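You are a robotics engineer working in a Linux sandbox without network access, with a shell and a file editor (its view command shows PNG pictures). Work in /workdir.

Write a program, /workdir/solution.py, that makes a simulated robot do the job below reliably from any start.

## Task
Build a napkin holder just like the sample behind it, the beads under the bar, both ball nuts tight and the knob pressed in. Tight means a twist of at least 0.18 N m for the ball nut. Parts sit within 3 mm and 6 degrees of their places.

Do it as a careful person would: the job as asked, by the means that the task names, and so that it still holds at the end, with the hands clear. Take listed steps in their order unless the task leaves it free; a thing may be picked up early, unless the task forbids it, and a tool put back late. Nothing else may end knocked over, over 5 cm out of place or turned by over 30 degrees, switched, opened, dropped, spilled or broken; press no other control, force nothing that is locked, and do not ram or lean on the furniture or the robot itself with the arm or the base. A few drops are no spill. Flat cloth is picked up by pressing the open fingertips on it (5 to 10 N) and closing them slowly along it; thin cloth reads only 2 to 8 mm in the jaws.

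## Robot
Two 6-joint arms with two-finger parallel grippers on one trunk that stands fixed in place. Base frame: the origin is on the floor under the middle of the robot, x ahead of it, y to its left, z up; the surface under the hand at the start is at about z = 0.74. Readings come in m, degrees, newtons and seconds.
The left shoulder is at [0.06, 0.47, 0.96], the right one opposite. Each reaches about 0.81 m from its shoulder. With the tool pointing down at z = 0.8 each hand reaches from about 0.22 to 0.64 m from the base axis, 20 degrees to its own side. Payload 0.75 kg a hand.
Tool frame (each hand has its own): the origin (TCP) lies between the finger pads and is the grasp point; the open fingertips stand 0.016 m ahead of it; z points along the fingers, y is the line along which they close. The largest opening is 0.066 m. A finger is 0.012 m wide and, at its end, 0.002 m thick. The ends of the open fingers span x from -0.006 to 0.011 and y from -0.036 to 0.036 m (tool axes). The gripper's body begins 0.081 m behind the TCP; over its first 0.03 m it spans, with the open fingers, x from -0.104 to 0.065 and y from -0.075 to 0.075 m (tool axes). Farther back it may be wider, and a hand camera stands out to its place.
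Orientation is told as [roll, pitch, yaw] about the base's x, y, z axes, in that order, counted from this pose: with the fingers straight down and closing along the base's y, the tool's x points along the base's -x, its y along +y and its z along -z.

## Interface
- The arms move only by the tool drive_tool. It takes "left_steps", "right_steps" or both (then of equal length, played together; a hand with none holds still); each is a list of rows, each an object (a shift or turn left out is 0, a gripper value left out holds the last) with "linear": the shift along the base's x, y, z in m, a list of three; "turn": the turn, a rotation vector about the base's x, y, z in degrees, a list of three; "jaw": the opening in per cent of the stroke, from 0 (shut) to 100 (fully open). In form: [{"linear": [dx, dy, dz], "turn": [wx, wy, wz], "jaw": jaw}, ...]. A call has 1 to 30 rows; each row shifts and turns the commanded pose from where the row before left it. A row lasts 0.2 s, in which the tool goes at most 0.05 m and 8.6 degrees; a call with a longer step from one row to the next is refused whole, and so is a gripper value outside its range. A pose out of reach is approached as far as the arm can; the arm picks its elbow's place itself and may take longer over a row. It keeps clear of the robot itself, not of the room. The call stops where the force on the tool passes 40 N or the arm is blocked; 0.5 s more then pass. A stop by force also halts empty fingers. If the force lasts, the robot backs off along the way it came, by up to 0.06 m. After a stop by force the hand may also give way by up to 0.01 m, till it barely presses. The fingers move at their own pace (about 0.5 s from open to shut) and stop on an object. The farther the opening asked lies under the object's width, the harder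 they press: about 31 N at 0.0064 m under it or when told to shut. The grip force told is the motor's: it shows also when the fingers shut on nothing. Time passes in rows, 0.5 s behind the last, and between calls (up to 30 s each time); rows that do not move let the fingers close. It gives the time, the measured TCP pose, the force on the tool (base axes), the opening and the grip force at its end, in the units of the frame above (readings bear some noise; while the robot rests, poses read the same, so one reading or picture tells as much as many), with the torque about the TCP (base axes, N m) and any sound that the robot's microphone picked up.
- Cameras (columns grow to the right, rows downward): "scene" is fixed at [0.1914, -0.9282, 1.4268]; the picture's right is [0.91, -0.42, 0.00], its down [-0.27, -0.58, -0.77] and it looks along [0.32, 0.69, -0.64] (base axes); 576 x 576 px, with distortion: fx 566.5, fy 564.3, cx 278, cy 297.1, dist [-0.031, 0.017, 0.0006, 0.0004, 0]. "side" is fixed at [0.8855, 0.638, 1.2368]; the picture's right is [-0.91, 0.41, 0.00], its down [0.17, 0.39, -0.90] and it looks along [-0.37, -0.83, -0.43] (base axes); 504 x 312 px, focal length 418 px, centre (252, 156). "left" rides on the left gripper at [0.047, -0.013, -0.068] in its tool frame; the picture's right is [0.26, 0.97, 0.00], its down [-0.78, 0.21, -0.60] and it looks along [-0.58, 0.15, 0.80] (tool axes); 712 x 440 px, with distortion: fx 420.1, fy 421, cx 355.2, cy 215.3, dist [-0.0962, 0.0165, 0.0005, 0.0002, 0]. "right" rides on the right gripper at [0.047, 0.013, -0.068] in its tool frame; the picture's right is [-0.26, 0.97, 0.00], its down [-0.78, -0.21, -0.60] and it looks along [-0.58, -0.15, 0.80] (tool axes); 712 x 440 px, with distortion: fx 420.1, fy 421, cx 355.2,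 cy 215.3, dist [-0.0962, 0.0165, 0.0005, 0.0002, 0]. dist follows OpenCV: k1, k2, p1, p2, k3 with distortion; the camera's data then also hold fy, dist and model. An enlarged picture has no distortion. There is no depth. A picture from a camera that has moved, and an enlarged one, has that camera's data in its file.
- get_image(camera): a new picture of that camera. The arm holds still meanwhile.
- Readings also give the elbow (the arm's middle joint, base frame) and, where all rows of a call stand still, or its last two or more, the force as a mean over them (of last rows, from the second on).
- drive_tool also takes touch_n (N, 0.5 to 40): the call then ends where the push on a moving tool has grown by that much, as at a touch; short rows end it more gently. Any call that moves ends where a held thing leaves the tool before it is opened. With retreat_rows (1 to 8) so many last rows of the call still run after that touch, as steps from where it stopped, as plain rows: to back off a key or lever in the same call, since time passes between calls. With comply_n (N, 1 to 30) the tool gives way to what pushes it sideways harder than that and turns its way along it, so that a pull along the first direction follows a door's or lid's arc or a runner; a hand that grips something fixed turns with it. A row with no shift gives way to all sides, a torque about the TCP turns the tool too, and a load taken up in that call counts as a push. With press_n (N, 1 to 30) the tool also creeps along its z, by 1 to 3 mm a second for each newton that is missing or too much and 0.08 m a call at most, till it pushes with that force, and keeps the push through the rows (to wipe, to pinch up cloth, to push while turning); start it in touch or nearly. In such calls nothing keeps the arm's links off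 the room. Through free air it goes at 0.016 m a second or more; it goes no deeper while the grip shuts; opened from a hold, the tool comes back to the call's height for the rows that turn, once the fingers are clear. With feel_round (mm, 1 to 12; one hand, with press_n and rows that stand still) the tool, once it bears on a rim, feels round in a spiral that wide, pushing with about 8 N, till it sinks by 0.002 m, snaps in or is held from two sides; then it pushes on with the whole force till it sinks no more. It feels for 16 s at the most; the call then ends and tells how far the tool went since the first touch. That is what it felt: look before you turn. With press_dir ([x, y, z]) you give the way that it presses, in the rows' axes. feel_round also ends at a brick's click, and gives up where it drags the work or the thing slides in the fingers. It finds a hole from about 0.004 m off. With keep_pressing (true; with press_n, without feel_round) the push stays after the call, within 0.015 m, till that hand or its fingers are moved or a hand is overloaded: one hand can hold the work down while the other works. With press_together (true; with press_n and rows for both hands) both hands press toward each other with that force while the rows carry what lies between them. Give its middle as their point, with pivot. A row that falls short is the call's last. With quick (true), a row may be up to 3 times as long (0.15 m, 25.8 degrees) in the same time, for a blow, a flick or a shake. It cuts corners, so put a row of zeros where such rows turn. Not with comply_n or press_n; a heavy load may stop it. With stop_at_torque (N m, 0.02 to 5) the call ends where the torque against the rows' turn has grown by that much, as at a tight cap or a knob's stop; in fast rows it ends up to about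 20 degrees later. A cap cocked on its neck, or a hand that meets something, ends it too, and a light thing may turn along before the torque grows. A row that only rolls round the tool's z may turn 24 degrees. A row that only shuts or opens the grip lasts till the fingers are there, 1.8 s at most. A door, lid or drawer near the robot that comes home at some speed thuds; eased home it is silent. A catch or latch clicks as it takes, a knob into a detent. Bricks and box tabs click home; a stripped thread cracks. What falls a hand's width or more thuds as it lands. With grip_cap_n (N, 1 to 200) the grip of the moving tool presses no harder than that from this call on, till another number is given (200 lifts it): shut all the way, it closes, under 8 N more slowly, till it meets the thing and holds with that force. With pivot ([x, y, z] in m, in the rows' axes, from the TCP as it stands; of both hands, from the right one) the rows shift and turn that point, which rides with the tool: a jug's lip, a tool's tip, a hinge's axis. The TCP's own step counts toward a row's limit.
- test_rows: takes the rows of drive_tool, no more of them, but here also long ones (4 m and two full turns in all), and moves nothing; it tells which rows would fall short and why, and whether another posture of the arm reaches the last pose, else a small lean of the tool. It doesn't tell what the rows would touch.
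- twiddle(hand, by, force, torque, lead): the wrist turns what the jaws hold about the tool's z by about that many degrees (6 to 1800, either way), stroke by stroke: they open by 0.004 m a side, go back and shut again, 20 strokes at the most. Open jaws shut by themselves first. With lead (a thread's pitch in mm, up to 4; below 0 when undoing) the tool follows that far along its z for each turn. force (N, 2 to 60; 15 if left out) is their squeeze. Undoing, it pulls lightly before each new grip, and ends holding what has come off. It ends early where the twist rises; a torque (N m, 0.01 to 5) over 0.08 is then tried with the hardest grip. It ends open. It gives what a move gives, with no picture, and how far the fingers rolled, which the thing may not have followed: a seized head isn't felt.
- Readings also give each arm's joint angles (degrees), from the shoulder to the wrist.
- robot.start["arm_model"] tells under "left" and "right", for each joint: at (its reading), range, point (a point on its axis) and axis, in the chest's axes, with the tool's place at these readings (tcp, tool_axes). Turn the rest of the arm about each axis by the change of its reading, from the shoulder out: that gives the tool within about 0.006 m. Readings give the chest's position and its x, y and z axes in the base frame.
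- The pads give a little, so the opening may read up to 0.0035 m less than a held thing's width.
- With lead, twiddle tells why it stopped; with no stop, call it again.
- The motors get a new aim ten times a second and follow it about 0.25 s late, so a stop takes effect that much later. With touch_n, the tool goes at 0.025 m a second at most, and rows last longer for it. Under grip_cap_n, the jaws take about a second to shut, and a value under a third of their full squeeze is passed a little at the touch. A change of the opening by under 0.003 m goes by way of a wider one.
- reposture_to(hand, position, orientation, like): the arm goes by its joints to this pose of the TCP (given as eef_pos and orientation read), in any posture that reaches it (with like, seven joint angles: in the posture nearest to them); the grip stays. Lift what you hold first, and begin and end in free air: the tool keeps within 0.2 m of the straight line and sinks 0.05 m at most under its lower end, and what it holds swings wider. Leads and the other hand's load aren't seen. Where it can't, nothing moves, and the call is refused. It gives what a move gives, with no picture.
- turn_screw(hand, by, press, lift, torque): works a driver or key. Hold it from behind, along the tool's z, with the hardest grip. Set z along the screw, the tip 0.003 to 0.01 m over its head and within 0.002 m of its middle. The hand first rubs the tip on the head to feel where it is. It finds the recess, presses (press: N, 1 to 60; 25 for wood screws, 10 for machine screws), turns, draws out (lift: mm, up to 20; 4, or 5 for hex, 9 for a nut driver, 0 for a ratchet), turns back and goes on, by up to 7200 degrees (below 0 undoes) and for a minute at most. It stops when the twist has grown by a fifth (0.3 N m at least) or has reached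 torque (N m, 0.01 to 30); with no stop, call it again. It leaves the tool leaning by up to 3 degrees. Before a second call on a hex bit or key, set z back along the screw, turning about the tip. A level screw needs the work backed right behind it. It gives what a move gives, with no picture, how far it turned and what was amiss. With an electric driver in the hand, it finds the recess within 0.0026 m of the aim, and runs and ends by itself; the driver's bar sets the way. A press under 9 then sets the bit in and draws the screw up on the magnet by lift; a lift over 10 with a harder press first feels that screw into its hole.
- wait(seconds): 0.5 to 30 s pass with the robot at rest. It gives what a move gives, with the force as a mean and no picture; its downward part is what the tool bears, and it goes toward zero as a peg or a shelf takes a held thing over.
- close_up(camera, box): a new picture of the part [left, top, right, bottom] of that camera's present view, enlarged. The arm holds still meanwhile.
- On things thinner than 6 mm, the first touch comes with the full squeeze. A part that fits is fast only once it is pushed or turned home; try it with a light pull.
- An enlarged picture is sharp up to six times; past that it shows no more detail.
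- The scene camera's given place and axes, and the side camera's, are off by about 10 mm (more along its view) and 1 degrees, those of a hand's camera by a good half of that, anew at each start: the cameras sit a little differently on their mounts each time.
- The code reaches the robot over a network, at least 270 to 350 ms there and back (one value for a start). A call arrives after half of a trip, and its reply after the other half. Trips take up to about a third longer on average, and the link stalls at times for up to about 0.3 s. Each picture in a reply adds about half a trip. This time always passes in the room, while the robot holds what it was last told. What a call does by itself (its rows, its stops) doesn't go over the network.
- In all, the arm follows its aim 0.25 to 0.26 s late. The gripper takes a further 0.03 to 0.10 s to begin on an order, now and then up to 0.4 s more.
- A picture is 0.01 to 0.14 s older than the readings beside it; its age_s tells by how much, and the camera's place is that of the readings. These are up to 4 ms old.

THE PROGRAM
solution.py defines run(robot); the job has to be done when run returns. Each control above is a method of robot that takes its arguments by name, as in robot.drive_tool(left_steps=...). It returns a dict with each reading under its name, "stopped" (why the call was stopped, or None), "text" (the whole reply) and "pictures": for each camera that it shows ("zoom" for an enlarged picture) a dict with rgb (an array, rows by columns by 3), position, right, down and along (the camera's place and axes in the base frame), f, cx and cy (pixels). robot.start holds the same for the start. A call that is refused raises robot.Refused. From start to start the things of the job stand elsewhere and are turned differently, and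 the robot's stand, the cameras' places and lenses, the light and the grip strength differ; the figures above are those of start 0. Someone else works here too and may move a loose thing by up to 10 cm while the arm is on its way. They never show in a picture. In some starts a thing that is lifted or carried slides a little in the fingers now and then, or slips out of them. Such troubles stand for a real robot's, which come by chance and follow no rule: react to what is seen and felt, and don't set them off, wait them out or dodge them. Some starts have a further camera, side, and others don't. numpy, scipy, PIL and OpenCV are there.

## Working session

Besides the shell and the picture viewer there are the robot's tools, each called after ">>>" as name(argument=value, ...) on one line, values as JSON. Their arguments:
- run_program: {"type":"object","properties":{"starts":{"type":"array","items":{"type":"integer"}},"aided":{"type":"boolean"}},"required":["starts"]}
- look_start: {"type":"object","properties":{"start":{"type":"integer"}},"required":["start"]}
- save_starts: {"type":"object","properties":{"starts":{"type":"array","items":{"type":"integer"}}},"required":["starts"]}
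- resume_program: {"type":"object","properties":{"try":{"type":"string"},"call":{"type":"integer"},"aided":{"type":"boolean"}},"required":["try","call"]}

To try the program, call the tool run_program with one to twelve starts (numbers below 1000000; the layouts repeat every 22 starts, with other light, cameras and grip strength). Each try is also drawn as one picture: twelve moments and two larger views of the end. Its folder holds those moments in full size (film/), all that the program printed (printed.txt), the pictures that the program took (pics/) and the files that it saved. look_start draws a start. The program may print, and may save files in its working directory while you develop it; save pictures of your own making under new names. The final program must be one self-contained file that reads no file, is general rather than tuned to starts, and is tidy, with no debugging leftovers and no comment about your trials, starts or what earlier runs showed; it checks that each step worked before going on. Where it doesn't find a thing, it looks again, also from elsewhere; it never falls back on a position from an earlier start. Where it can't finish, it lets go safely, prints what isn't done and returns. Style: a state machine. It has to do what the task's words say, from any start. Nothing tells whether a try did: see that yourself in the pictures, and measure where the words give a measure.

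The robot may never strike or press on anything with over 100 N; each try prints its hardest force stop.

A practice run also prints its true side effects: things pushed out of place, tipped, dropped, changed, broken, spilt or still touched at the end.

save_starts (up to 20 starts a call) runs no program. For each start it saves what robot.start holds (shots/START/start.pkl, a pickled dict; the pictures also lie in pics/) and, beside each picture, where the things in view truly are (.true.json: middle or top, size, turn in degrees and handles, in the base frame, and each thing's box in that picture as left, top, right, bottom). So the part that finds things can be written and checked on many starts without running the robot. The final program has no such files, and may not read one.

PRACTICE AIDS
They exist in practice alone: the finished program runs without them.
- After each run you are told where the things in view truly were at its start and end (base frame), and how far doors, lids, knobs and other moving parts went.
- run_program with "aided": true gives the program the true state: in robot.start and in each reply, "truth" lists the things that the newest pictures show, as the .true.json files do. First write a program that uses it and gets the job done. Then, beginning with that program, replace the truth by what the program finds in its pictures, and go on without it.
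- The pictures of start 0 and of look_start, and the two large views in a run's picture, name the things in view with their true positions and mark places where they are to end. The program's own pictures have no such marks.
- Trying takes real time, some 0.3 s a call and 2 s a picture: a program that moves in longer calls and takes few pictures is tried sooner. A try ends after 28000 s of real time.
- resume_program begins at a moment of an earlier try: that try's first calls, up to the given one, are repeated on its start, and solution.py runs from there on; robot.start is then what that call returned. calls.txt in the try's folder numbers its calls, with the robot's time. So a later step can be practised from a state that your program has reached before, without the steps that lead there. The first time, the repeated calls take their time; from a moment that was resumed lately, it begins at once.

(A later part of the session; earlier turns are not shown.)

```bash
cd /workdir; cat src/f_kit.py src/g_world.py
```

```text
# ---------------------------------------------------------------- kinds of parts

TEAL = (-2.5, -3.0, -0.6), (1.5, -0.22, 0.4)        # bounds on the hues of View.hues
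BRASS = (-1.8, 0.05, 0.52), (1.5, 0.8, 3.0), (0.5, -0.05, 0.28), (2.0, 0.25, 3.0)
PALE = (-0.7, 0.08, 0.1), (1.2, 0.42, 0.58)
DARK = (-3.0, 0.06, -0.1), (-0.2, 0.55, 0.4)
WALNUT = (-1.5, 0.1, -0.1), (0.05, 0.5, 0.3)
GREY_GREEN = (-0.4, -0.16, -0.15), (1.0, 0.1, 0.24)

TIP = mm(3.1, 0, 16)                                # the middle of the fingertips' ends, in the tool's axes
ON_SIDE = rot_x(math.pi / 2)
HALF_TURNS = [np.eye(3), rot_z(math.pi), rot_x(math.pi), rot_y(math.pi)]


def turns(step, over=360):
    return [rot_z(a * DEG) for a in range(0, over, step)]


class Grasp:
    """A way to pinch a part: the tool's pose in the part's axes as it holds it, and as it comes to take it."""

    def __init__(self, width, floor, tilt, along=0, cost=0.0, fitting=True, frame=np.eye(3), skew=(0, 0)):
        """The fingers close along the frame's y on that width, tilted along its x, their lowest corner at the height floor.

        A fitting grasp is one with which the part can be put in its place. By skew, a yaw and a lean, the tool may differ
        from the part's own directions; the part then comes round as the fingers shut."""
        t = tilt * DEG
        tip = mm(along + 3.5 * math.sin(t), 0, floor + 5 * abs(math.sin(t)))
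        held = pose(tip, tool_axes(0, t)) @ pose(-TIP)
        middle = pose(mm(along, 0, floor + 4))
        skewed = middle @ pose(R=rot_z(skew[0] * DEG) @ rot_x(skew[1] * DEG)) @ inv(middle) @ held
        self.width, self.fitting, self.skewed = width * MM, fitting, any(skew)
        self.gap = (4 + 0.1 * abs(skew[0]) + 0.08 * abs(skew[1])) * MM
        self.held, self.taking = pose(R=frame) @ held, pose(R=frame) @ shifted(skewed, mm(0, 0, 0.1 * abs(skew[1])))
        self.cost = cost + ((tilt - 6) / 35) ** 2 + abs(skew[0]) / 10 + abs(skew[1]) / 5


class Kind:
    """What is known of a sort of part: its looks, the turns that leave it the same, how it can lie and be held."""

    def __init__(self, name, shape, tint, alike, rests, grasps, bottom, stands=True):
        self.name, self.shape, self.tint, self.grasps, self.stands = name, shape, tint, grasps, stands
        self.alike = np.array([pose(R=R) for R in alike])
        self.rests = [pose(mm(0, 0, height), R) for R, height in rests]
        self.bottom = mm(0, 0, bottom)
        corners = np.vstack(shape.solids)
        self.low, self.high = corners.min(0), corners.max(0)
        self.length = float((self.high - self.low).max())
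        self.round = len(alike) > 4
        steps = [np.linspace(a, b, math.ceil((b - a) / 0.014) + 1) for a, b in zip(self.low, self.high)]
        self.bulk = np.array(list(itertools.product(*steps)))

    def resting(self, rests):
        """These rests, turned about the vertical in steps so fine that one of them matches."""
        step = 3 if self.length > 0.1 else 6 if self.length > 0.05 else 15
        poses = []
        for rest in rests:
            over = step if self.round and abs(rest[2, 2]) > 0.99 else 360 if len(self.alike) == 24 else 180
            poses += [pose(R=R) @ rest for R in turns(step, over)]
        return poses


def ring_kind(name, tint, radius, half_height, chamfer, floor):
    grasps = [Grasp(2 * radius, floor + raised, tilt, cost=0.5 * raised)
              for tilt in (-45, -30, -15, 0, 8, 16, 24, 32, 45, 60) for raised in (0, 1.5)]
    grasps += [Grasp(2 * radius, floor + raised, tilt, fitting=False) for tilt in (-90, -75, 75, 90) for raised in (0, 2)]
    grasps += [Grasp(2 * half_height, -2, tilt, along, 1.0, False, ON_SIDE) for tilt in (0, 20) for along in (-3, 0, 3)]
    return Kind(name, ring_shape(radius, half_height, chamfer), tint, [R @ F for R in turns(15) for F in HALF_TURNS[::2]],
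                [(np.eye(3), half_height), (ON_SIDE, radius)], grasps, -half_height)


def strip_kind(name, tint, shape, half_width, places):
    skews = [(0, 0)] + [(yaw * k, lean * j) for yaw, lean in ((12, 0), (24, 0), (0, 8), (0, 15), (15, 8), (24, 15))
                        for k in (-1, 1)[:1 + bool(yaw)] for j in (-1, 1)[:1 + bool(lean)]]
    grasps = [Grasp(2 * half_width, -4.5, tilt, along, (along / 25) ** 2 * 0.5, abs(along) <= 22, skew=skew)
              for tilt in (-15, 0, 10, 20, 30, 38) for along in places for skew in (skews if tilt > 10 else skews[:1])]
    grasps += [Grasp(2 * half_width, -1.5, tilt, along, 1.5 + (along / 25) ** 2 * 0.5, abs(along) <= 22)
               for tilt in (0, 15) for along in places]
    grasps += [Grasp(12, 2, tilt, along, (along / 25) ** 2 * 0.5, False, ON_SIDE) for tilt in (0, 15, 30) for along in places]
    return Kind(name, shape, tint, HALF_TURNS, [(np.eye(3), 6), (ON_SIDE, half_width)], grasps, -6)


def spindle_kind(name, tint):
    grasps = [Grasp(8, 31.2, tilt, cost=0.0 if -9 < tilt < 19 else 2.0) for tilt in (-55, -40, -8, 0, 6, 12, 18, 28, 40, 55)]
    return Kind(name, spindle_shape(), tint, [R @ F for R in turns(15) for F in HALF_TURNS[::2]], [(ON_SIDE, 6.5)],
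                grasps, -40.5, stands=False)


BEAD = ring_kind("bead", TEAL, 9.5, 6, 3, -4.5)
COLLAR = ring_kind("collar", BRASS, 8, 4, 0.7, -2.8)
BAR = strip_kind("bar", TEAL, bar_shape(), 12, (-84, -55, -22, 0, 22, 55, 84))
RAIL = strip_kind("rail", PALE, rail_shape(), 11, (-68, -45, -18, 0, 18, 45, 68))
DARK_SPINDLE = spindle_kind("dark spindle", DARK)
PALE_SPINDLE = spindle_kind("pale spindle", PALE)
PLATE = Kind("name plate", plate_shape(), PALE, HALF_TURNS[:2], [(np.eye(3), 14), (ON_SIDE, 3)],
             [Grasp(6, 2, tilt, along, (along / 20) ** 2 * 0.5, skew=(0, lean)) for tilt in (-15, 0, 10, 20, 30, 40, 50)
              for along in (-28, -14, 0, 14, 28) for lean in (0, -6, 6, -11, 11, -16, 16)], -14)
NUT = Kind("ball nut", nut_shape(), DARK, turns(15), [(np.eye(3), 12.5)],
           [Grasp(25, -7, 0, along=-2.0)] + [Grasp(25, -7, tilt, fitting=False) for tilt in (-15, 12, 24, 35)], -12.5)
KNOB = Kind("knob", knob_shape(), BRASS, turns(15), [(np.eye(3), 0), (rot_x(100 * DEG), 7.5), (rot_x(math.pi), 23)],
            [Grasp(22, 12, tilt) for tilt in (-50, -35, -15, 0, 8, 16, 24, 35, 50)], -8, stands=False)
SPINDLES = (DARK_SPINDLE, PALE_SPINDLE)


# ---------------------------------------------------------------- the holder


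class Seat:
    """A place for a part in a fixture. Going down, the part first meets something at the first of the heights entries."""

    def __init__(self, kind, local, entries, push):
        self.kind, self.local, self.entries, self.push = kind, local, mm(*entries), push
        self.fixture, self.part, self.done, self.failures = None, None, False, 0

    @property
    def T(self):
        return self.fixture.T @ self.local


def holder_seats(spindle_kinds):
    """The holder's seats in the order of work; the spindles' kinds are listed hole by hole."""
    def on_rods(kind, height, entries, push, R=None):
        return [Seat(kind, pose((x, 0, height * MM), R), entries, push) for x in (-ROD_X, ROD_X)]
    holes = [(x, y, 30 * MM) for x in (-ROD_X, ROD_X) for y in HOLES_Y]
    return [on_rods(BEAD, 6, [93], 0),
            [Seat(BAR, pose(mm(0, 0, 18)), [81], 0)],
            [Seat(kind, pose(hole), [10.5], 26) for kind, hole in zip(spindle_kinds, holes)],
            [Seat(PLATE, pose((0, SLOT_Y, 17.8 * MM)), [8], 20)],
            on_rods(RAIL, 66, [33, 10.5], 30, rot_z(math.pi / 2)),
            on_rods(COLLAR, 76, [21], 0),
            on_rods(NUT, 92.5, [13], 0),
            [Seat(KNOB, pose(mm(0, 0, 24)), [8], 28)]]


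def rack_seats():
    sockets = [Seat(PALE_SPINDLE, pose(mm(x, y, 30)), [10.5], 0) for x in (-30, 40) for y in (-84, -28, 28, 84)]
    return sockets + [Seat(PLATE, pose(mm(110, 0, 17.8), rot_z(math.pi / 2)), [8], 0)]


SLOT = slot_shape()
BASE_MEMBERS = [(base_shape(), SAME), (SLOT, pose((0, SLOT_Y, 0)))]
TRAY_MEMBERS = [(block_shape(150, 120, 16), SAME)]
RACK_MEMBERS = TRAY_MEMBERS + [(SLOT, pose(mm(110, 0, 0), rot_z(math.pi / 2)))] + [
    (peg_shape(), pose(mm(-105, y, 0))) for y in (-84, -28, 28, 84)]
ON_PLINTH = pose(mm(0, 0, 18), rot_z(-35 * DEG))
SAMPLE_MEMBERS = [(block_shape(123, 128, 40), SAME)] + [(shape, ON_PLINTH @ M) for shape, M in BASE_MEMBERS + [
    (seat.kind.shape, seat.local) for group in holder_seats(SPINDLES * 4) for seat in group]]


# ---------------------------------------------------------------- what stands on the table

AREA = vec(0.12, -0.86, TABLE_Z), vec(1.12, 0.62, TRAY_Z)


class Fixture:
    """A thing that stands flat on the table; its place is part of the belief. Its origin is the middle of its top."""

    def __init__(self, name, belief, members, level, tint, loose):
        self.name, self.belief, self.members, self.level, self.tint, self.loose = name, belief, members, level, tint, loose

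    @property
    def T(self):
        return level_pose(self.belief[self.name], self.level)

    @property
    def corners(self):
        return apply(self.T, self.members[0][0].solids[0][[1, 3, 7, 5]])


class Part:
    """A part that lies loose, sits in a seat, or is held; unseen, it has no pose."""

    def __init__(self, kind):
        self.kind, self.members = kind, [(kind.shape, SAME)]
        self.local, self.seat, self.arm = None, None, None
        self.failures = 0

    def move(self, T, seat=None, arm=None):
        if self.seat:
            self.seat.part, self.seat.done = None, False
        if self.arm:
            self.arm.held = None
        self.seat, self.arm = seat, arm
        self.local = inv(seat.fixture.T) @ T if seat else inv(arm.T) @ T if arm else T
        if seat:
            seat.part = self
        if arm:
            arm.held = self

    @property
    def T(self):
        return self.seat.fixture.T @ self.local if self.seat else self.arm.T @ self.local if self.arm else self.local

    @property
    def done(self):
        return bool(self.seat and self.seat.done)


def nearest_rest(kind, T):
    """The way of lying that is nearest to the pose, and the direction in the part that would then point up."""
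    options = [(rest, up) for rest in kind.rests for up in kind.alike[:, :3, :3] @ rest[2, :3]]
    return max(options, key=lambda option: option[1] @ T[2, :3])


class Relief:
    """The height of things over the table, in mm on a grid of 1 mm."""

    def __init__(self, things):
        self.heights = {0: np.zeros(np.round((AREA[1] - AREA[0])[:2] / MM).astype(int), np.uint8)}
        for thing in things:
            for shape, M in thing.members:
                self.add(shape, thing.T @ M)

    def add(self, shape, T):
        grid = self.heights[0]
        for corners, planes in zip(shape.solids, shape.planes()):
            cells = (apply(T, corners) - AREA[0])[:, :2] / MM
            low, high = np.clip([np.floor(cells.min(0)), np.ceil(cells.max(0))], 0, grid.shape).astype(int)
            x, y = (AREA[0][i] + (np.arange(low[i], high[i]) + 0.5) * MM - T[i, 3] for i in (0, 1))
            top, bottom = np.full((len(x), len(y)), 1.0), np.full((len(x), len(y)), -1.0)
            for (nx, ny, nz), offset in zip(planes[:, :3] @ T[:3, :3].T, planes[:, 3]):
                z = -(nx * x[:, None] + ny * y[None, :] + offset) / (nz if abs(nz) > 1e-6 else 1e-6)
                top, bottom = (top, np.maximum(bottom, z)) if nz < -1e-6 else (np.minimum(top, z), bottom)
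            height = np.where(top > bottom, np.clip(np.round((top + T[2, 3] - TABLE_Z) / MM), 0, 255), 0)
            window = grid[low[0]:high[0], low[1]:high[1]]
            np.maximum(window, height.astype(np.uint8), out=window)

    def grown(self, margin):
        if margin not in self.heights:
            step = min(margin, 2 - margin % 2)
            kernel = cv2.getStructuringElement(cv2.MORPH_RECT if margin % 8 in (1, 6) else cv2.MORPH_ELLIPSE, (2 * step + 1,) * 2)
            self.heights[margin] = cv2.dilate(self.grown(margin - step), kernel)
        return self.heights[margin]

    def top(self, points, margin=0):
        """The highest level within margin mm of each point."""
        grid = self.grown(margin)
        x, y = (np.clip(((points[..., i] - AREA[0][i]) * 1000).astype(np.int32), 0, grid.shape[i] - 1) for i in (0, 1))
        return TABLE_Z + grid[x, y] * MM

    def room(self, points, margin):
        """How far the lowest of each set of points is above what stands within margin mm of it."""
        return (points[..., 2] - self.top(points, margin)).min(-1)

    def lay(self, kind, T):
        """The pose in which a part comes to rest if lowered from T; a long one may lean on an edge."""
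        rest, up = nearest_rest(kind, T)
        level = pose(T[:3, 3], turn_between(T[:3, :3] @ up, UP) @ T[:3, :3])
        if kind.length < 0.08:
            ring = np.array([T[:3, 3] + 5 * MM * heading(a) for a in range(7)])
            return shifted(level, UP * (np.median(self.top(ring)) + rest[2, 3] - T[2, 3]))
        steps = [np.linspace(a + 0.0005, b - 0.0005, math.ceil((b - a) / 0.003)) for a, b in zip(kind.low, kind.high)]
        steps[np.abs(up).argmax()] = [0.0]
        sole, laid = np.array(list(itertools.product(*steps))) - up * rest[2, 3], level
        for _ in range(2):
            points = apply(laid, sole)
            plane = linprog((0, 0, 1), -np.c_[points[:, :2] - points[:, :2].mean(0), np.ones(len(points))], -self.top(points),
                            bounds=[(-1, 1), (-1, 1), (0, 2)]).x
            normal = unit(vec(-plane[0], -plane[1], 1))
            laid = pose((T[0, 3], T[1, 3], plane[2] + rest[2, 3] * normal[2]), turn_between(UP, normal) @ level[:3, :3])
        return laid


class World:
    """The fixtures, the parts and their seats."""

    def __init__(self, belief):
        self.base = Fixture("base", belief, BASE_MEMBERS, BASE_Z, WALNUT, vec(0.4 * MM, 0.4 * MM, 0.2 * DEG))
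        still = vec(0.1 * MM, 0.1 * MM, 0.03 * DEG)
        self.rack = Fixture("rack", belief, RACK_MEMBERS, TRAY_Z, GREY_GREEN, still)
        self.tray = Fixture("tray", belief, TRAY_MEMBERS, TRAY_Z, GREY_GREEN, still)
        self.sample = Fixture("sample", belief, SAMPLE_MEMBERS, PLINTH_Z, TEAL, still)
        self.fixtures = [self.base, self.rack, self.tray, self.sample]
        self.stores = rack_seats()
        for seat in self.stores:
            seat.fixture = self.rack
        self.stages, self.parts = [], []

    def lay_out(self, spindle_kinds):
        self.stages = holder_seats(spindle_kinds)
        for seat in self.seats:
            seat.fixture = self.base
        self.parts = [Part(seat.kind) for seat in self.seats]

    @property
    def seats(self):
        return [seat for stage in self.stages for seat in stage]

    def things(self, *without):
        """All that stands on the table at a known place."""
        return [thing for thing in self.fixtures + [part for part in self.parts if part.local is not None and not part.arm]
                if thing not in without]

    def screens(self, view, T, size, *without):
        """The shapes that may hide, from the view, some of what is within size of T."""
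        eye = view.T[:3, 3]
        sight, distance = unit(T[:3, 3] - eye), norm(T[:3, 3] - eye)
        found = []
        for thing in self.things(*without) + [part for part in self.parts if part.arm and part not in without]:
            for shape, M in thing.members:
                M = thing.T @ M
                offset = M[:3, 3] - eye
                if norm(np.cross(offset, sight)) < shape.radius() + size * min(1.0, (offset @ sight + shape.radius()) / distance):
                    found.append((shape, M, 0.0015 if isinstance(thing, Part) else -0.001))
        return found

    def beyond(self, points):
        """How far points lie outside the outline of the fixtures, within which there surely is table."""
        planes = ConvexHull(np.vstack([fixture.corners for fixture in self.fixtures])[:, :2]).equations
        return (points[..., :2] @ planes[:, :2].T + planes[:, 2]).max(-1)
```

```bash
cd /workdir; cat src/b_vision.py
```

```text
# ---------------------------------------------------------------- shapes


def box_corners(low, high):
    return np.array([[x, y, z] for x in (low[0], high[0]) for y in (low[1], high[1]) for z in (low[2], high[2])], float)


class Shape:
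    """What a camera can see of a rigid thing: sharp edges, round surfaces, and convex solids that hide what lies behind."""

    def __init__(self):
        self.edges = np.zeros((0, 4, 3))      # point, tangent, and the normals of the two faces that meet there
        self.darker = np.zeros((0, 3))        # the side on which an edge is known to be the darker
        self.rounds = []                      # (axis position, rows of radius, height, radial and axial normal)
        self.balls = []                       # (centre, radius, lowest z, highest z)
        self.solids = []                      # corner points of convex pieces
        self._planes = self._radius = None

    def _add(self, points, tangents, first, second, darker=0.0):
        rows = np.stack([np.broadcast_to(a, points.shape) for a in (points, tangents, first, second)], 1)
        self.edges = np.concatenate([self.edges, rows])
        self.darker = np.concatenate([self.darker, np.broadcast_to(darker, points.shape)])
        return self

    def line(self, a, b, first, second, step=0.002, darker=0.0):
        a, b = np.asarray(a, float), np.asarray(b, float)
        n = max(2, int(norm(b - a) / step))
        return self._add(a + np.outer((np.arange(n) + 0.5) / n, b - a), unit(b - a), first, second, darker)

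    def circle(self, centre, radius, facing=1, hole=False, dark=True, n=20):
        a = np.arange(n) * 2 * math.pi / n
        out = np.c_[np.cos(a), np.sin(a), np.zeros(n)]
        return self._add(centre + out * radius, np.cross(UP, out), UP * facing, UP * facing if hole else out,
                         -out if hole and dark else 0.0)

    def rim(self, z, radius, first, second, n=40):
        """A circle about z where two faces meet; their normals are given as at the circle's point on the x axis."""
        a = np.arange(n) * 2 * math.pi / n
        out = np.c_[np.cos(a), np.sin(a), np.zeros(n)]
        return self._add(out * radius + UP * z, np.cross(UP, out), *(unit(out * f[0] + UP * f[2]) for f in (first, second)))

    def box(self, low, high, bottom=True, step=0.002, solid=True):
        ends = np.array([low, high], float)
        axes = np.eye(3)
        for k in range(3):
            i, j = (k + 1) % 3, (k + 2) % 3
            for si in (0, 1):
                for sj in (0, 1):
                    a, b = ends.copy()
                    a[i] = b[i] = ends[si, i]
                    a[j] = b[j] = ends[sj, j]
                    if bottom or k == 2 or a[2] > ends[0, 2]:
                        self.line(a, b, axes[i] * (2 * si - 1), axes[j] * (2 * sj - 1), step)
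        if solid:
            self.solids.append(box_corners(low, high))
        return self

    def round(self, profile, at=(0, 0, 0), step=0.001):
        """A surface turned about z through the profile's (radius, height) points, from the bottom up."""
        profile = np.array(profile, float)
        for a, b in zip(profile, profile[1:]):
            n = max(1, int(norm(b - a) / step))
            outward = unit(vec(b[1] - a[1], a[0] - b[0]))
            rows = np.c_[a + np.outer((np.arange(n) + 0.5) / n, b - a), np.tile(outward, (n, 1))]
            if self.rounds and np.array_equal(self.rounds[-1][0], at):
                rows = np.vstack([self.rounds.pop()[1], rows])
            self.rounds.append((np.array(at, float), rows))
        return self

    def ball(self, centre, radius, low=-1.0, high=1.0):
        self.balls.append((np.array(centre, float), radius, low, high))
        return self

    def post(self, radius, low, high, at=(0, 0, 0), top_radius=None):
        """A round solid about z."""
        a = np.arange(10) * math.pi / 5
        ring = np.c_[np.cos(a), np.sin(a), np.zeros(10)]
        self.solids.append(np.vstack([ring * radius + UP * low, ring * (top_radius or radius) + UP * high]) + at)
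        return self

    def radius(self):
        if self._radius is None:
            self._radius = np.linalg.norm(np.vstack(self.solids or [np.zeros(3)]), axis=1).max()
        return self._radius

    def planes(self):
        if self._planes is None:
            self._planes = [np.unique(np.round(ConvexHull(s).equations, 6), axis=0) for s in self.solids]
        return self._planes

    def outline(self, eye):
        """Points on the contours seen from eye, the normals across them, and whether the darker side is known."""
        P, tangent, first, second = self.edges.transpose(1, 0, 2)
        look = unit(eye - P)
        front = np.maximum((first * look).sum(1), (second * look).sum(1)) > 0.08
        across = unit(np.cross(tangent, look))
        points, normals, signs = [P[front]], [across[front]], [-np.sign((across * self.darker).sum(1))[front]]
        for at, rows in self.rounds:
            e = eye - at
            r, z, nr, nz = rows.T
            c = (nr * r + nz * (z - e[2])) / (nr * norm(e[:2]) + 1e-9)
            seen = np.abs(c) < 1
            for side in (-1, 1):
                a = math.atan2(e[1], e[0]) + side * np.arccos(c[seen])
                out = np.c_[np.cos(a), np.sin(a), np.zeros(len(a))]
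                points.append(at + out * r[seen, None] + np.outer(z[seen], UP))
                normals.append(out * nr[seen, None] + np.outer(nz[seen], UP))
        for centre, radius, low, high in self.balls:
            d = eye - centre
            u = unit(np.cross(d, vec(0.31, 0.53, 0.79)))
            a = np.arange(64) * math.pi / 32
            s = radius / norm(d)
            out = (np.outer(np.cos(a), u) + np.outer(np.sin(a), np.cross(unit(d), u))) * math.sqrt(max(0, 1 - s * s)) + unit(d) * s
            on = centre + out * radius
            keep = (on[:, 2] > low) & (on[:, 2] < high)
            points.append(on[keep])
            normals.append(out[keep])
        points, normals = np.vstack(points), np.vstack(normals)
        return points, normals, np.r_[signs[0], np.zeros(len(points) - len(signs[0]))]

    def hides(self, eye, points, margin, clear=0.0015):
        """Which points are out of eye's sight behind the solids, these grown by margin."""
        hidden = np.zeros(len(points), bool)
        rays = points - eye
        length = np.linalg.norm(rays, axis=1)
        for corners, planes in zip(self.solids, self.planes()):
            centre = corners.mean(0) - eye
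            near = np.flatnonzero(centre @ centre - (rays @ centre / length) ** 2
                                  < (np.linalg.norm(corners - eye - centre, axis=1).max() + abs(margin)) ** 2)
            if not len(near):
                continue
            rate = rays[near] @ planes[:, :3].T
            rate[np.abs(rate) < 1e-12] = 1e-12
            t = (margin - planes[:, 3] - planes[:, :3] @ eye) / rate
            enter = np.where(rate < 0, t, -np.inf).max(1)
            leave = np.where(rate > 0, t, np.inf).min(1)
            hidden[near] |= (enter < leave) & (leave > 0) & (enter < 1 - (clear + 2 * max(margin, 0)) / length[near])
        return hidden


# ---------------------------------------------------------------- pictures

TRUST = 0.15    # neighbouring contour points share their errors, so each counts as this much of a measurement


class View:
    """A picture and the pose of the camera that took it."""

    def __init__(self, picture):
        self.rgb = np.ascontiguousarray(picture["rgb"])
        self.height, self.width = self.rgb.shape[:2]
        self.f = vec(picture["f"], picture.get("fy") or picture["f"])
        self.centre = vec(picture["cx"], picture["cy"])
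        self.dist = np.array(picture["dist"] if picture.get("dist") is not None else np.zeros(5), float)
        u, _, vt = np.linalg.svd(np.c_[picture["right"], picture["down"], picture["along"]])
        self.T = pose(picture["position"], u @ vt)
        self.blind = np.zeros((self.height, self.width), bool)
        self.marks, self._maps, self._hues = [], {}, None

    def smooth(self):
        return cv2.GaussianBlur(self.rgb.astype(np.float32), (0, 0), 0.7)

    def pixels(self, local):
        """Where points given in the camera's axes fall in the picture."""
        xy = local[:, :2] / np.maximum(local[:, 2:], 1e-3)
        if self.dist.any():
            k1, k2, p1, p2, k3 = self.dist
            x, y = xy.T
            r2 = np.minimum(x * x + y * y, 2.0)
            xy = xy * (1 + r2 * (k1 + r2 * (k2 + r2 * k3)))[:, None] + np.c_[
                2 * p1 * x * y + p2 * (r2 + 2 * x * x), p1 * (r2 + 2 * y * y) + 2 * p2 * x * y]
        return xy * self.f + self.centre

    def project(self, points):
        return self.pixels(apply(inv(self.T), np.atleast_2d(points)))

    def rays(self, pixels):
        K = np.array([[self.f[0], 0, self.centre[0]], [0, self.f[1], self.centre[1]], [0, 0, 1]])
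        xy = cv2.undistortPoints(np.asarray(pixels, float).reshape(-1, 1, 2), K, self.dist)[:, 0]
        return unit(np.c_[xy, np.ones(len(xy))]) @ self.T[:3, :3].T

    def on_level(self, pixels, z):
        rays = self.rays(pixels)
        return self.T[:3, 3] + rays * ((z - self.T[2, 3]) / rays[:, 2])[:, None]

    def shows(self, pixels, border=3):
        inside = ((pixels >= border) & (pixels < (self.width - border - 1, self.height - border - 1))).all(1)
        u, v = np.round(pixels[inside]).astype(int).T
        inside[inside] = ~self.blind[v, u]
        return inside

    def sample(self, pixels):
        grid = np.asarray(pixels, np.float32)
        flat = grid.ndim == 2
        grid = grid[:, None] if flat else grid
        values = cv2.remap(self.smooth, grid[..., 0], grid[..., 1], cv2.INTER_LINEAR, borderMode=cv2.BORDER_REPLICATE)
        return values[:, 0] if flat else values

    def edge_maps(self, step):
        """How surely an edge of each of eight directions lies near each place, on a grid of step pixels."""
        if step not in self._maps:
            self._maps[step] = edge_maps(self.smooth, step)
        return self._maps[step]

    def hues(self):
        """For each pixel the logarithms of its brightness over the picture's, of red over green and of green over blue."""
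        if self._hues is None:
            red, green, blue = np.log(self.smooth + 4).transpose(2, 0, 1)
            light = (red + green + blue) / 3
            self._hues = np.dstack([light - np.median(light[::5, ::5][~self.blind[::5, ::5]]), red - green, green - blue])
        return self._hues

    def tinted(self, tint):
        """Which pixels have hues between one of the tint's pairs of lower and upper bounds."""
        if tint not in self._maps:
            self._maps[tint] = np.any([cv2.inRange(self.hues(), *bounds) for bounds in zip(tint[::2], tint[1::2])], 0) & ~self.blind
        return self._maps[tint]

    def covered(self, solids, T):
        """Which pixels these convex solids cover."""
        mask = np.zeros(self.blind.shape, np.uint8)
        for corners in solids:
            local = apply(inv(self.T) @ T, corners)
            if local[:, 2].min() < 0.05:
                local = np.vstack([(local + share * (local[:, None] - local)).reshape(-1, 3) for share in (0, 0.25, 0.5)])
            local = local[local[:, 2] > 0.008]
            if len(local):
                cv2.fillConvexPoly(mask, cv2.convexHull(np.clip(self.pixels(local), -9999, 9999).round().astype(np.int32)), 1)
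        return mask > 0


def contrast(change, level):
    """The strength of a colour change relative to the brightness around it; a change of hue counts the more."""
    relative = change / (level + 14)
    grey = relative.mean(-1)
    return np.sqrt(grey ** 2 + 2.0 * ((relative - grey[..., None]) ** 2).sum(-1)), grey


def edge_maps(image, step):
    level = cv2.blur(image, (7, 7))
    gx, gy = (cv2.Sobel(image, cv2.CV_32F, i, 1 - i, scale=1 / 8) / (level + 14) for i in (1, 0))
    gx, gy = (np.dstack([g.mean(2), 1.4 * (g - g.mean(2, keepdims=True))]) for g in (gx, gy))
    xx, yy, xy = (gx * gx).sum(2), (gy * gy).sum(2), (gx * gy).sum(2)
    strength = np.sqrt(xx + yy)
    strength = np.maximum(strength - cv2.blur(strength, (9, 9)), 0)
    strength = strength ** 2 / (strength ** 2 + 0.02 ** 2)
    direction = np.arctan2(2 * xy, xx - yy)
    maps = []
    for k in range(8):
        layer = strength * np.maximum(np.cos(direction - k * math.pi / 4), 0) ** 2
        layer = cv2.dilate(layer.astype(np.float32), np.ones((step | 1, step | 1), np.uint8))
        maps.append(cv2.GaussianBlur(layer, (0, 0), 0.5 * step)[::step, ::step])
    return np.array(maps)


class Fit:
    """The result of matching shapes to a picture."""

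    def __init__(self, T, information, support, count, cost, pull=np.zeros(6), pixels=()):
        self.T, self.information, self.support, self.count, self.cost = T, information, support, count, cost
        self.pull, self.pixels, self.worth = pull, pixels, 0.0

    def measurement(self):
        """The pose that the picture alone tells, and its covariance."""
        covariance = np.linalg.inv(self.information + np.linalg.inv(spread(0.05, 30)))
        return nudged(self.T, covariance @ self.pull), covariance / TRUST

    @property
    def merit(self):
        return (self.support - 0.35) * self.count - self.cost


def contour(view, members, T, others=(), spacing=4.0, whole=False):
    """The visible contour of members (shape, pose within T): points in T's axes, pixel normals, darker sides, owners."""
    to_camera = inv(view.T) @ T
    eye = inv(to_camera)[:3, 3]
    rows = []
    for owner, (shape, M) in enumerate(members):
        P, N, sign = shape.outline(apply(inv(M), eye))
        rows.append(np.c_[apply(M, P), N @ M[:3, :3].T, sign, np.full(len(P), owner)])
    rows = np.vstack(rows)
    local = apply(to_camera, rows[:, :3])
    pixels = view.pixels(local)
    keep = (local[:, 2] > 0.02) & (whole or view.shows(pixels))
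    rows, local, pixels = rows[keep], local[keep], pixels[keep]
    normals = unit((rows[:, 3:6] @ to_camera[:3, :3].T)[:, :2])
    cell = np.c_[pixels // spacing, np.arctan2(normals[:, 1], normals[:, 0]) // 0.8] @ vec(1e6, 1e2, 1)
    keep = np.sort(np.unique(cell, return_index=True)[1])
    rows, normals = rows[keep], normals[keep]
    hidden = np.zeros(len(rows), bool)
    for shape, M in members:
        hidden |= shape.hides(apply(inv(M), eye), apply(inv(M), rows[:, :3]), -0.0003)
    for shape, M, margin in others:
        back = inv(M) @ T
        hidden |= shape.hides(apply(back, eye), apply(back, rows[:, :3]), margin)
    return rows[~hidden, :3], normals[~hidden], rows[~hidden, 6], rows[~hidden, 7].astype(int)


def edge_candidates(view, pixels, normals, signs, reach):
    """Offsets along each normal at which the picture has an edge, and how much each is to be believed."""
    offsets = np.arange(-reach - 4, reach + 5, dtype=np.float32)
    line = pixels[:, None] + normals[:, None] * offsets[None, :, None]
    along = np.c_[-normals[:, 1], normals[:, 0]][:, None] * 0.9
    ahead, behind = view.sample(line + along), view.sample(line - along)
    colours = (view.sample(line) + ahead + behind) / 3
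    level = cv2.blur(colours, (7, 1))[:, 1:-1]
    strength, grey = contrast((colours[:, 2:] - colours[:, :-2]) / 2, level)
    sideways = contrast((ahead - behind)[:, 1:-1] / 1.8, level)[0]
    left, mid, right = strength[:, 2:-4], strength[:, 3:-3], strength[:, 4:-2]
    sharp = np.maximum(mid - np.minimum(strength[:, :-6], strength[:, 6:]), 0)
    belief = sharp ** 2 / (sharp ** 2 + 0.018 ** 2) * (0.6 + 0.4 * np.tanh(sharp / 0.1))
    belief *= (mid >= left) & (mid > right) & (grey[:, 3:-3] * signs[:, None] >= 0) & (sideways[:, 3:-3] < 0.8 * mid)
    belief *= view.shows(line[:, 4:-4].reshape(-1, 2), 1).reshape(belief.shape)
    return offsets[4:-4] + 0.5 * (left - right) / np.minimum(left - 2 * mid + right, -1e-9) * (belief > 0), belief


def pixel_rates(view, T, points, normals):
    """How far each point moves along its pixel normal as T is nudged."""
    world = apply(T, points)
    local = apply(inv(view.T), world)
    pixels = view.pixels(local)
    rate = np.stack([((view.pixels(local + axis * 1e-5) - pixels) * normals).sum(1) / 1e-5 for axis in np.eye(3)], 1)
    rate = rate @ view.T[:3, :3].T
    return pixels, np.c_[rate, np.cross(world - T[:3, 3], rate)]


def refine(view, members, T, prior, covariance, others=(), reaches=(9, 5, 3), spacing=4.0):
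    """Slide the members' pose from T onto the picture's edges, held by a prior pose with that covariance."""
    precision = np.linalg.inv(covariance)
    result = Fit(T, np.zeros((6, 6)), 0.0, 0, 0.0)
    for reach in reaches:
        points, normals, signs, _ = contour(view, members, T, others, spacing)
        if len(points) < 6:
            return result
        pixels, J = pixel_rates(view, T, points, normals)
        offsets, belief = edge_candidates(view, pixels, normals, signs, reach)
        away, step = difference(T, prior), np.zeros(6)
        for width in np.geomspace(reach * 0.6, max(0.8, reach * 0.22), 6):
            miss = offsets - (J @ step)[:, None]
            like = belief * np.exp(-0.5 * (miss / width) ** 2)
            total = like.sum(1)
            weight = total / (total + 0.15) / (width ** 2 + 0.5)
            information = (J * weight[:, None]).T @ J
            pull = J.T @ (weight * (like * miss).sum(1) / (total + 1e-9))
            step += np.linalg.solve(information + precision, pull - precision @ (away + step))
        T = nudged(T, step)
        close = (belief * np.exp(-0.5 * ((offsets - (J @ step)[:, None]) / 1.2) ** 2)).max(1)
        away = difference(T, prior)
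        result = Fit(T, information, float(np.minimum(close / 0.6, 1).mean()), len(points),
                     0.5 * away @ precision @ away, precision @ away, pixels)
    return result


def search(view, members, T, covariance, others=(), most=3, step=3):
    """Poses near T at which the members' contour, shifted, turned and scaled as a whole, lies on the picture's edges."""
    points, normals, _, _ = contour(view, members, T, others, 7.0)
    if len(points) < 6:
        return []
    pick = np.linspace(0, len(points) - 1, min(len(points), 160)).astype(int)
    points, normals = points[pick], normals[pick]
    pixels, Ju = pixel_rates(view, T, points, vec(1, 0))
    Jv = pixel_rates(view, T, points, vec(0, 1))[1]
    J = np.stack([Ju, Jv], 1)
    mean = J.mean(0)
    root = np.linalg.cholesky(covariance)
    _, spread, modes = np.linalg.svd((J - mean).reshape(-1, 6) @ root / math.sqrt(len(points)), full_matrices=False)
    shift_covariance = mean @ covariance @ mean.T + np.eye(2)
    span = np.minimum(np.ceil(3 * np.sqrt(np.diag(shift_covariance)) / step).astype(int), 40)
    maps = np.pad(view.edge_maps(step), ((0, 0), (90, 90), (90, 90)))
    layer = np.round(np.arctan2(normals[:, 1], normals[:, 0]) / (math.pi / 8)).astype(int) % 8
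    windows = np.lib.stride_tricks.sliding_window_view(maps, (2 * span[1] + 1, 2 * span[0] + 1), (1, 2))
    shifts = np.stack(np.meshgrid(np.arange(-span[0], span[0] + 1), np.arange(-span[1], span[1] + 1)), -1) * step
    penalty = 0.004 * np.einsum("...i,ij,...j", shifts, np.linalg.inv(shift_covariance), shifts)
    counts = [min(int(2.2 * s / (1.1 * step) + 0.5), limit) for s, limit in zip(spread, (4, 3, 1))]
    found = []
    for amounts in itertools.product(*(np.linspace(-2.2, 2.2, 2 * n + 1) if n else [0.0] for n in counts)):
        bend = root @ (modes[:3].T @ amounts)
        moved = pixels + (J - mean) @ bend
        u, v = np.clip(np.round(moved / step).astype(int) + 90 - span, 0, np.array(windows.shape[2:0:-1]) - 1).T
        score = windows[layer, v, u].mean(0) - penalty - 0.004 * np.dot(amounts, amounts)
        best = np.unravel_index(score.argmax(), score.shape)
        found.append((score[best], moved + shifts[best]))
    poses, taken = [], []
    for _, moved in sorted(found, key=lambda item: -item[0]):
        if all(np.abs(moved - other).mean() > 1.5 * step for other in taken):
            taken.append(moved)
            guess = T
            for _ in range(2):
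                now = view.project(apply(guess, points))
                A = J.reshape(-1, 6) / 4
                guess = nudged(guess, np.linalg.solve(A.T @ A + np.linalg.inv(covariance), A.T @ (moved - now).ravel() / 4
                                                      - np.linalg.solve(covariance, difference(guess, T))))
            poses.append(guess)
            if len(poses) == most:
                break
    return poses


def locate(view, members, T, covariance, others=(), wide=True):
    """The pose near T that best explains the picture."""
    guesses = [T] + (search(view, members, T, covariance, others) if wide else [])
    fits = [refine(view, members, guess, T, covariance, others, (7, 4), 6.0) for guess in guesses]
    return refine(view, members, max(fits, key=lambda fit: fit.merit).T, T, covariance, others, (3, 3), 3.0)


def spread(shift, turn, about=None, T=None):
    """A covariance of nudges from their sizes in m and degrees; with about, T turns about that point instead."""
    C = np.diag(np.r_[np.broadcast_to(shift, 3), np.broadcast_to(turn, 3) * DEG] ** 2)
    return C if about is None else carried(C, about, T[:3, 3])


def lever(start, end):
    """Maps a nudge about the point start to the same motion as a nudge about the point end."""
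    A = np.eye(6)
    A[:3, 3:] = np.cross(np.eye(3), end - start).T
    return A


def carried(covariance, start, end):
    return lever(start, end) @ covariance @ lever(start, end).T


def overhead(views, low, high, grain):
    """Pictures from one eye, the later over the earlier, redrawn as one that looks straight down between two corners."""
    eye, level = views[0].T[:3, 3], (low[2] + high[2]) / 2
    rows, columns = np.ceil((high - low)[:2] / grain / 8).astype(int)
    x, y = np.meshgrid(*(high[i] - (np.arange(n) * 8 + 3.5) * grain for i, n in enumerate((rows, columns))), indexing="ij")
    rgb, seen = np.zeros((rows * 8, columns * 8, 3), np.uint8), np.zeros((rows * 8, columns * 8), bool)
    for view in views:
        grid = view.project(np.c_[x.ravel(), y.ravel(), np.full(x.size, level)]).reshape(rows, columns, 2)
        grid = cv2.resize(np.clip(grid, -9999, 9999).astype(np.float32), None, fx=8, fy=8, interpolation=cv2.INTER_LINEAR)
        clear = np.pad(~view.blind[2:-2, 2:-2], 2).astype(np.uint8)
        clear = cv2.remap(clear, grid, None, cv2.INTER_NEAREST) > 0
        if seen.any() and not clear.any():
            continue
        drawn = cv2.remap(view.rgb, grid, None, cv2.INTER_LINEAR, borderMode=cv2.BORDER_REPLICATE)
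        both = (clear & seen)[::4, ::4]
        if both.any():
            drawn = cv2.convertScaleAbs(drawn, alpha=float(np.median((rgb[::4, ::4, 1][both] + 0.5) / (drawn[::4, ::4, 1][both] + 0.5))))
        np.copyto(rgb, drawn, where=(clear if seen.any() else ~seen)[..., None])
        seen |= clear
    flat = View({"rgb": rgb, "f": (eye[2] - level) / grain, "cx": (high[1] - eye[1]) / grain, "cy": (high[0] - eye[0]) / grain,
                 "position": eye, "right": (0, -1, 0), "down": (-1, 0, 0), "along": -UP})
    flat.blind = ~seen
    return flat


def sweep(view, members, poses, gate, most, step=2, block=128):
    """Slide the members, in each of the poses, over an overhead view; the best places as (score, pixel, index of the pose)."""
    gate = gate[::step, ::step]
    score, which = np.zeros(gate.shape, np.float32), np.zeros(gate.shape, int)
    border, maps = 130, None
    for top, left in itertools.product(range(0, gate.shape[0], block), range(0, gate.shape[1], block)):
        v, u = np.nonzero(gate[top:top + block, left:left + block])
        if not len(v):
            continue
        if maps is None:
            maps = np.pad((view.edge_maps(step) * 255).astype(np.uint8), ((0, 0), (border, border), (border, border)))
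        v0, v1, u0, u1 = top + v.min(), top + v.max() + 1, left + u.min(), left + u.max() + 1
        middle = vec(u0 + u1, v0 + v1) * step / 2
        for index, T in enumerate(poses):
            T = pose(view.on_level(middle, T[2, 3])[0], T[:3, :3])
            points, normals, _, _ = contour(view, members, T, (), 1.5 * step, whole=True)
            pick = np.linspace(0, len(points) - 1, min(len(points), 140)).astype(int)
            cells = np.clip(np.round((view.project(apply(T, points[pick])) - middle) / step), -border, border).astype(int) + border
            layers = np.round(np.arctan2(normals[pick, 1], normals[pick, 0]) / (math.pi / 8)).astype(int) % 8
            total = np.zeros((v1 - v0, u1 - u0), np.uint16)
            for layer, (du, dv) in zip(layers, cells):
                total += maps[layer, v0 + dv:v1 + dv, u0 + du:u1 + du]
            total = total / (255.0 * len(pick))
            better = total > score[v0:v1, u0:u1]
            score[v0:v1, u0:u1][better], which[v0:v1, u0:u1][better] = total[better], index
    score *= gate
    found = []
    while len(found) < most and score.max() > 0.15:
        v, u = np.unravel_index(score.argmax(), score.shape)
        found.append((float(score[v, u]), vec(u, v) * step, which[v, u]))
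        cv2.circle(score, (int(u), int(v)), 5, 0, -1)
    return found
```

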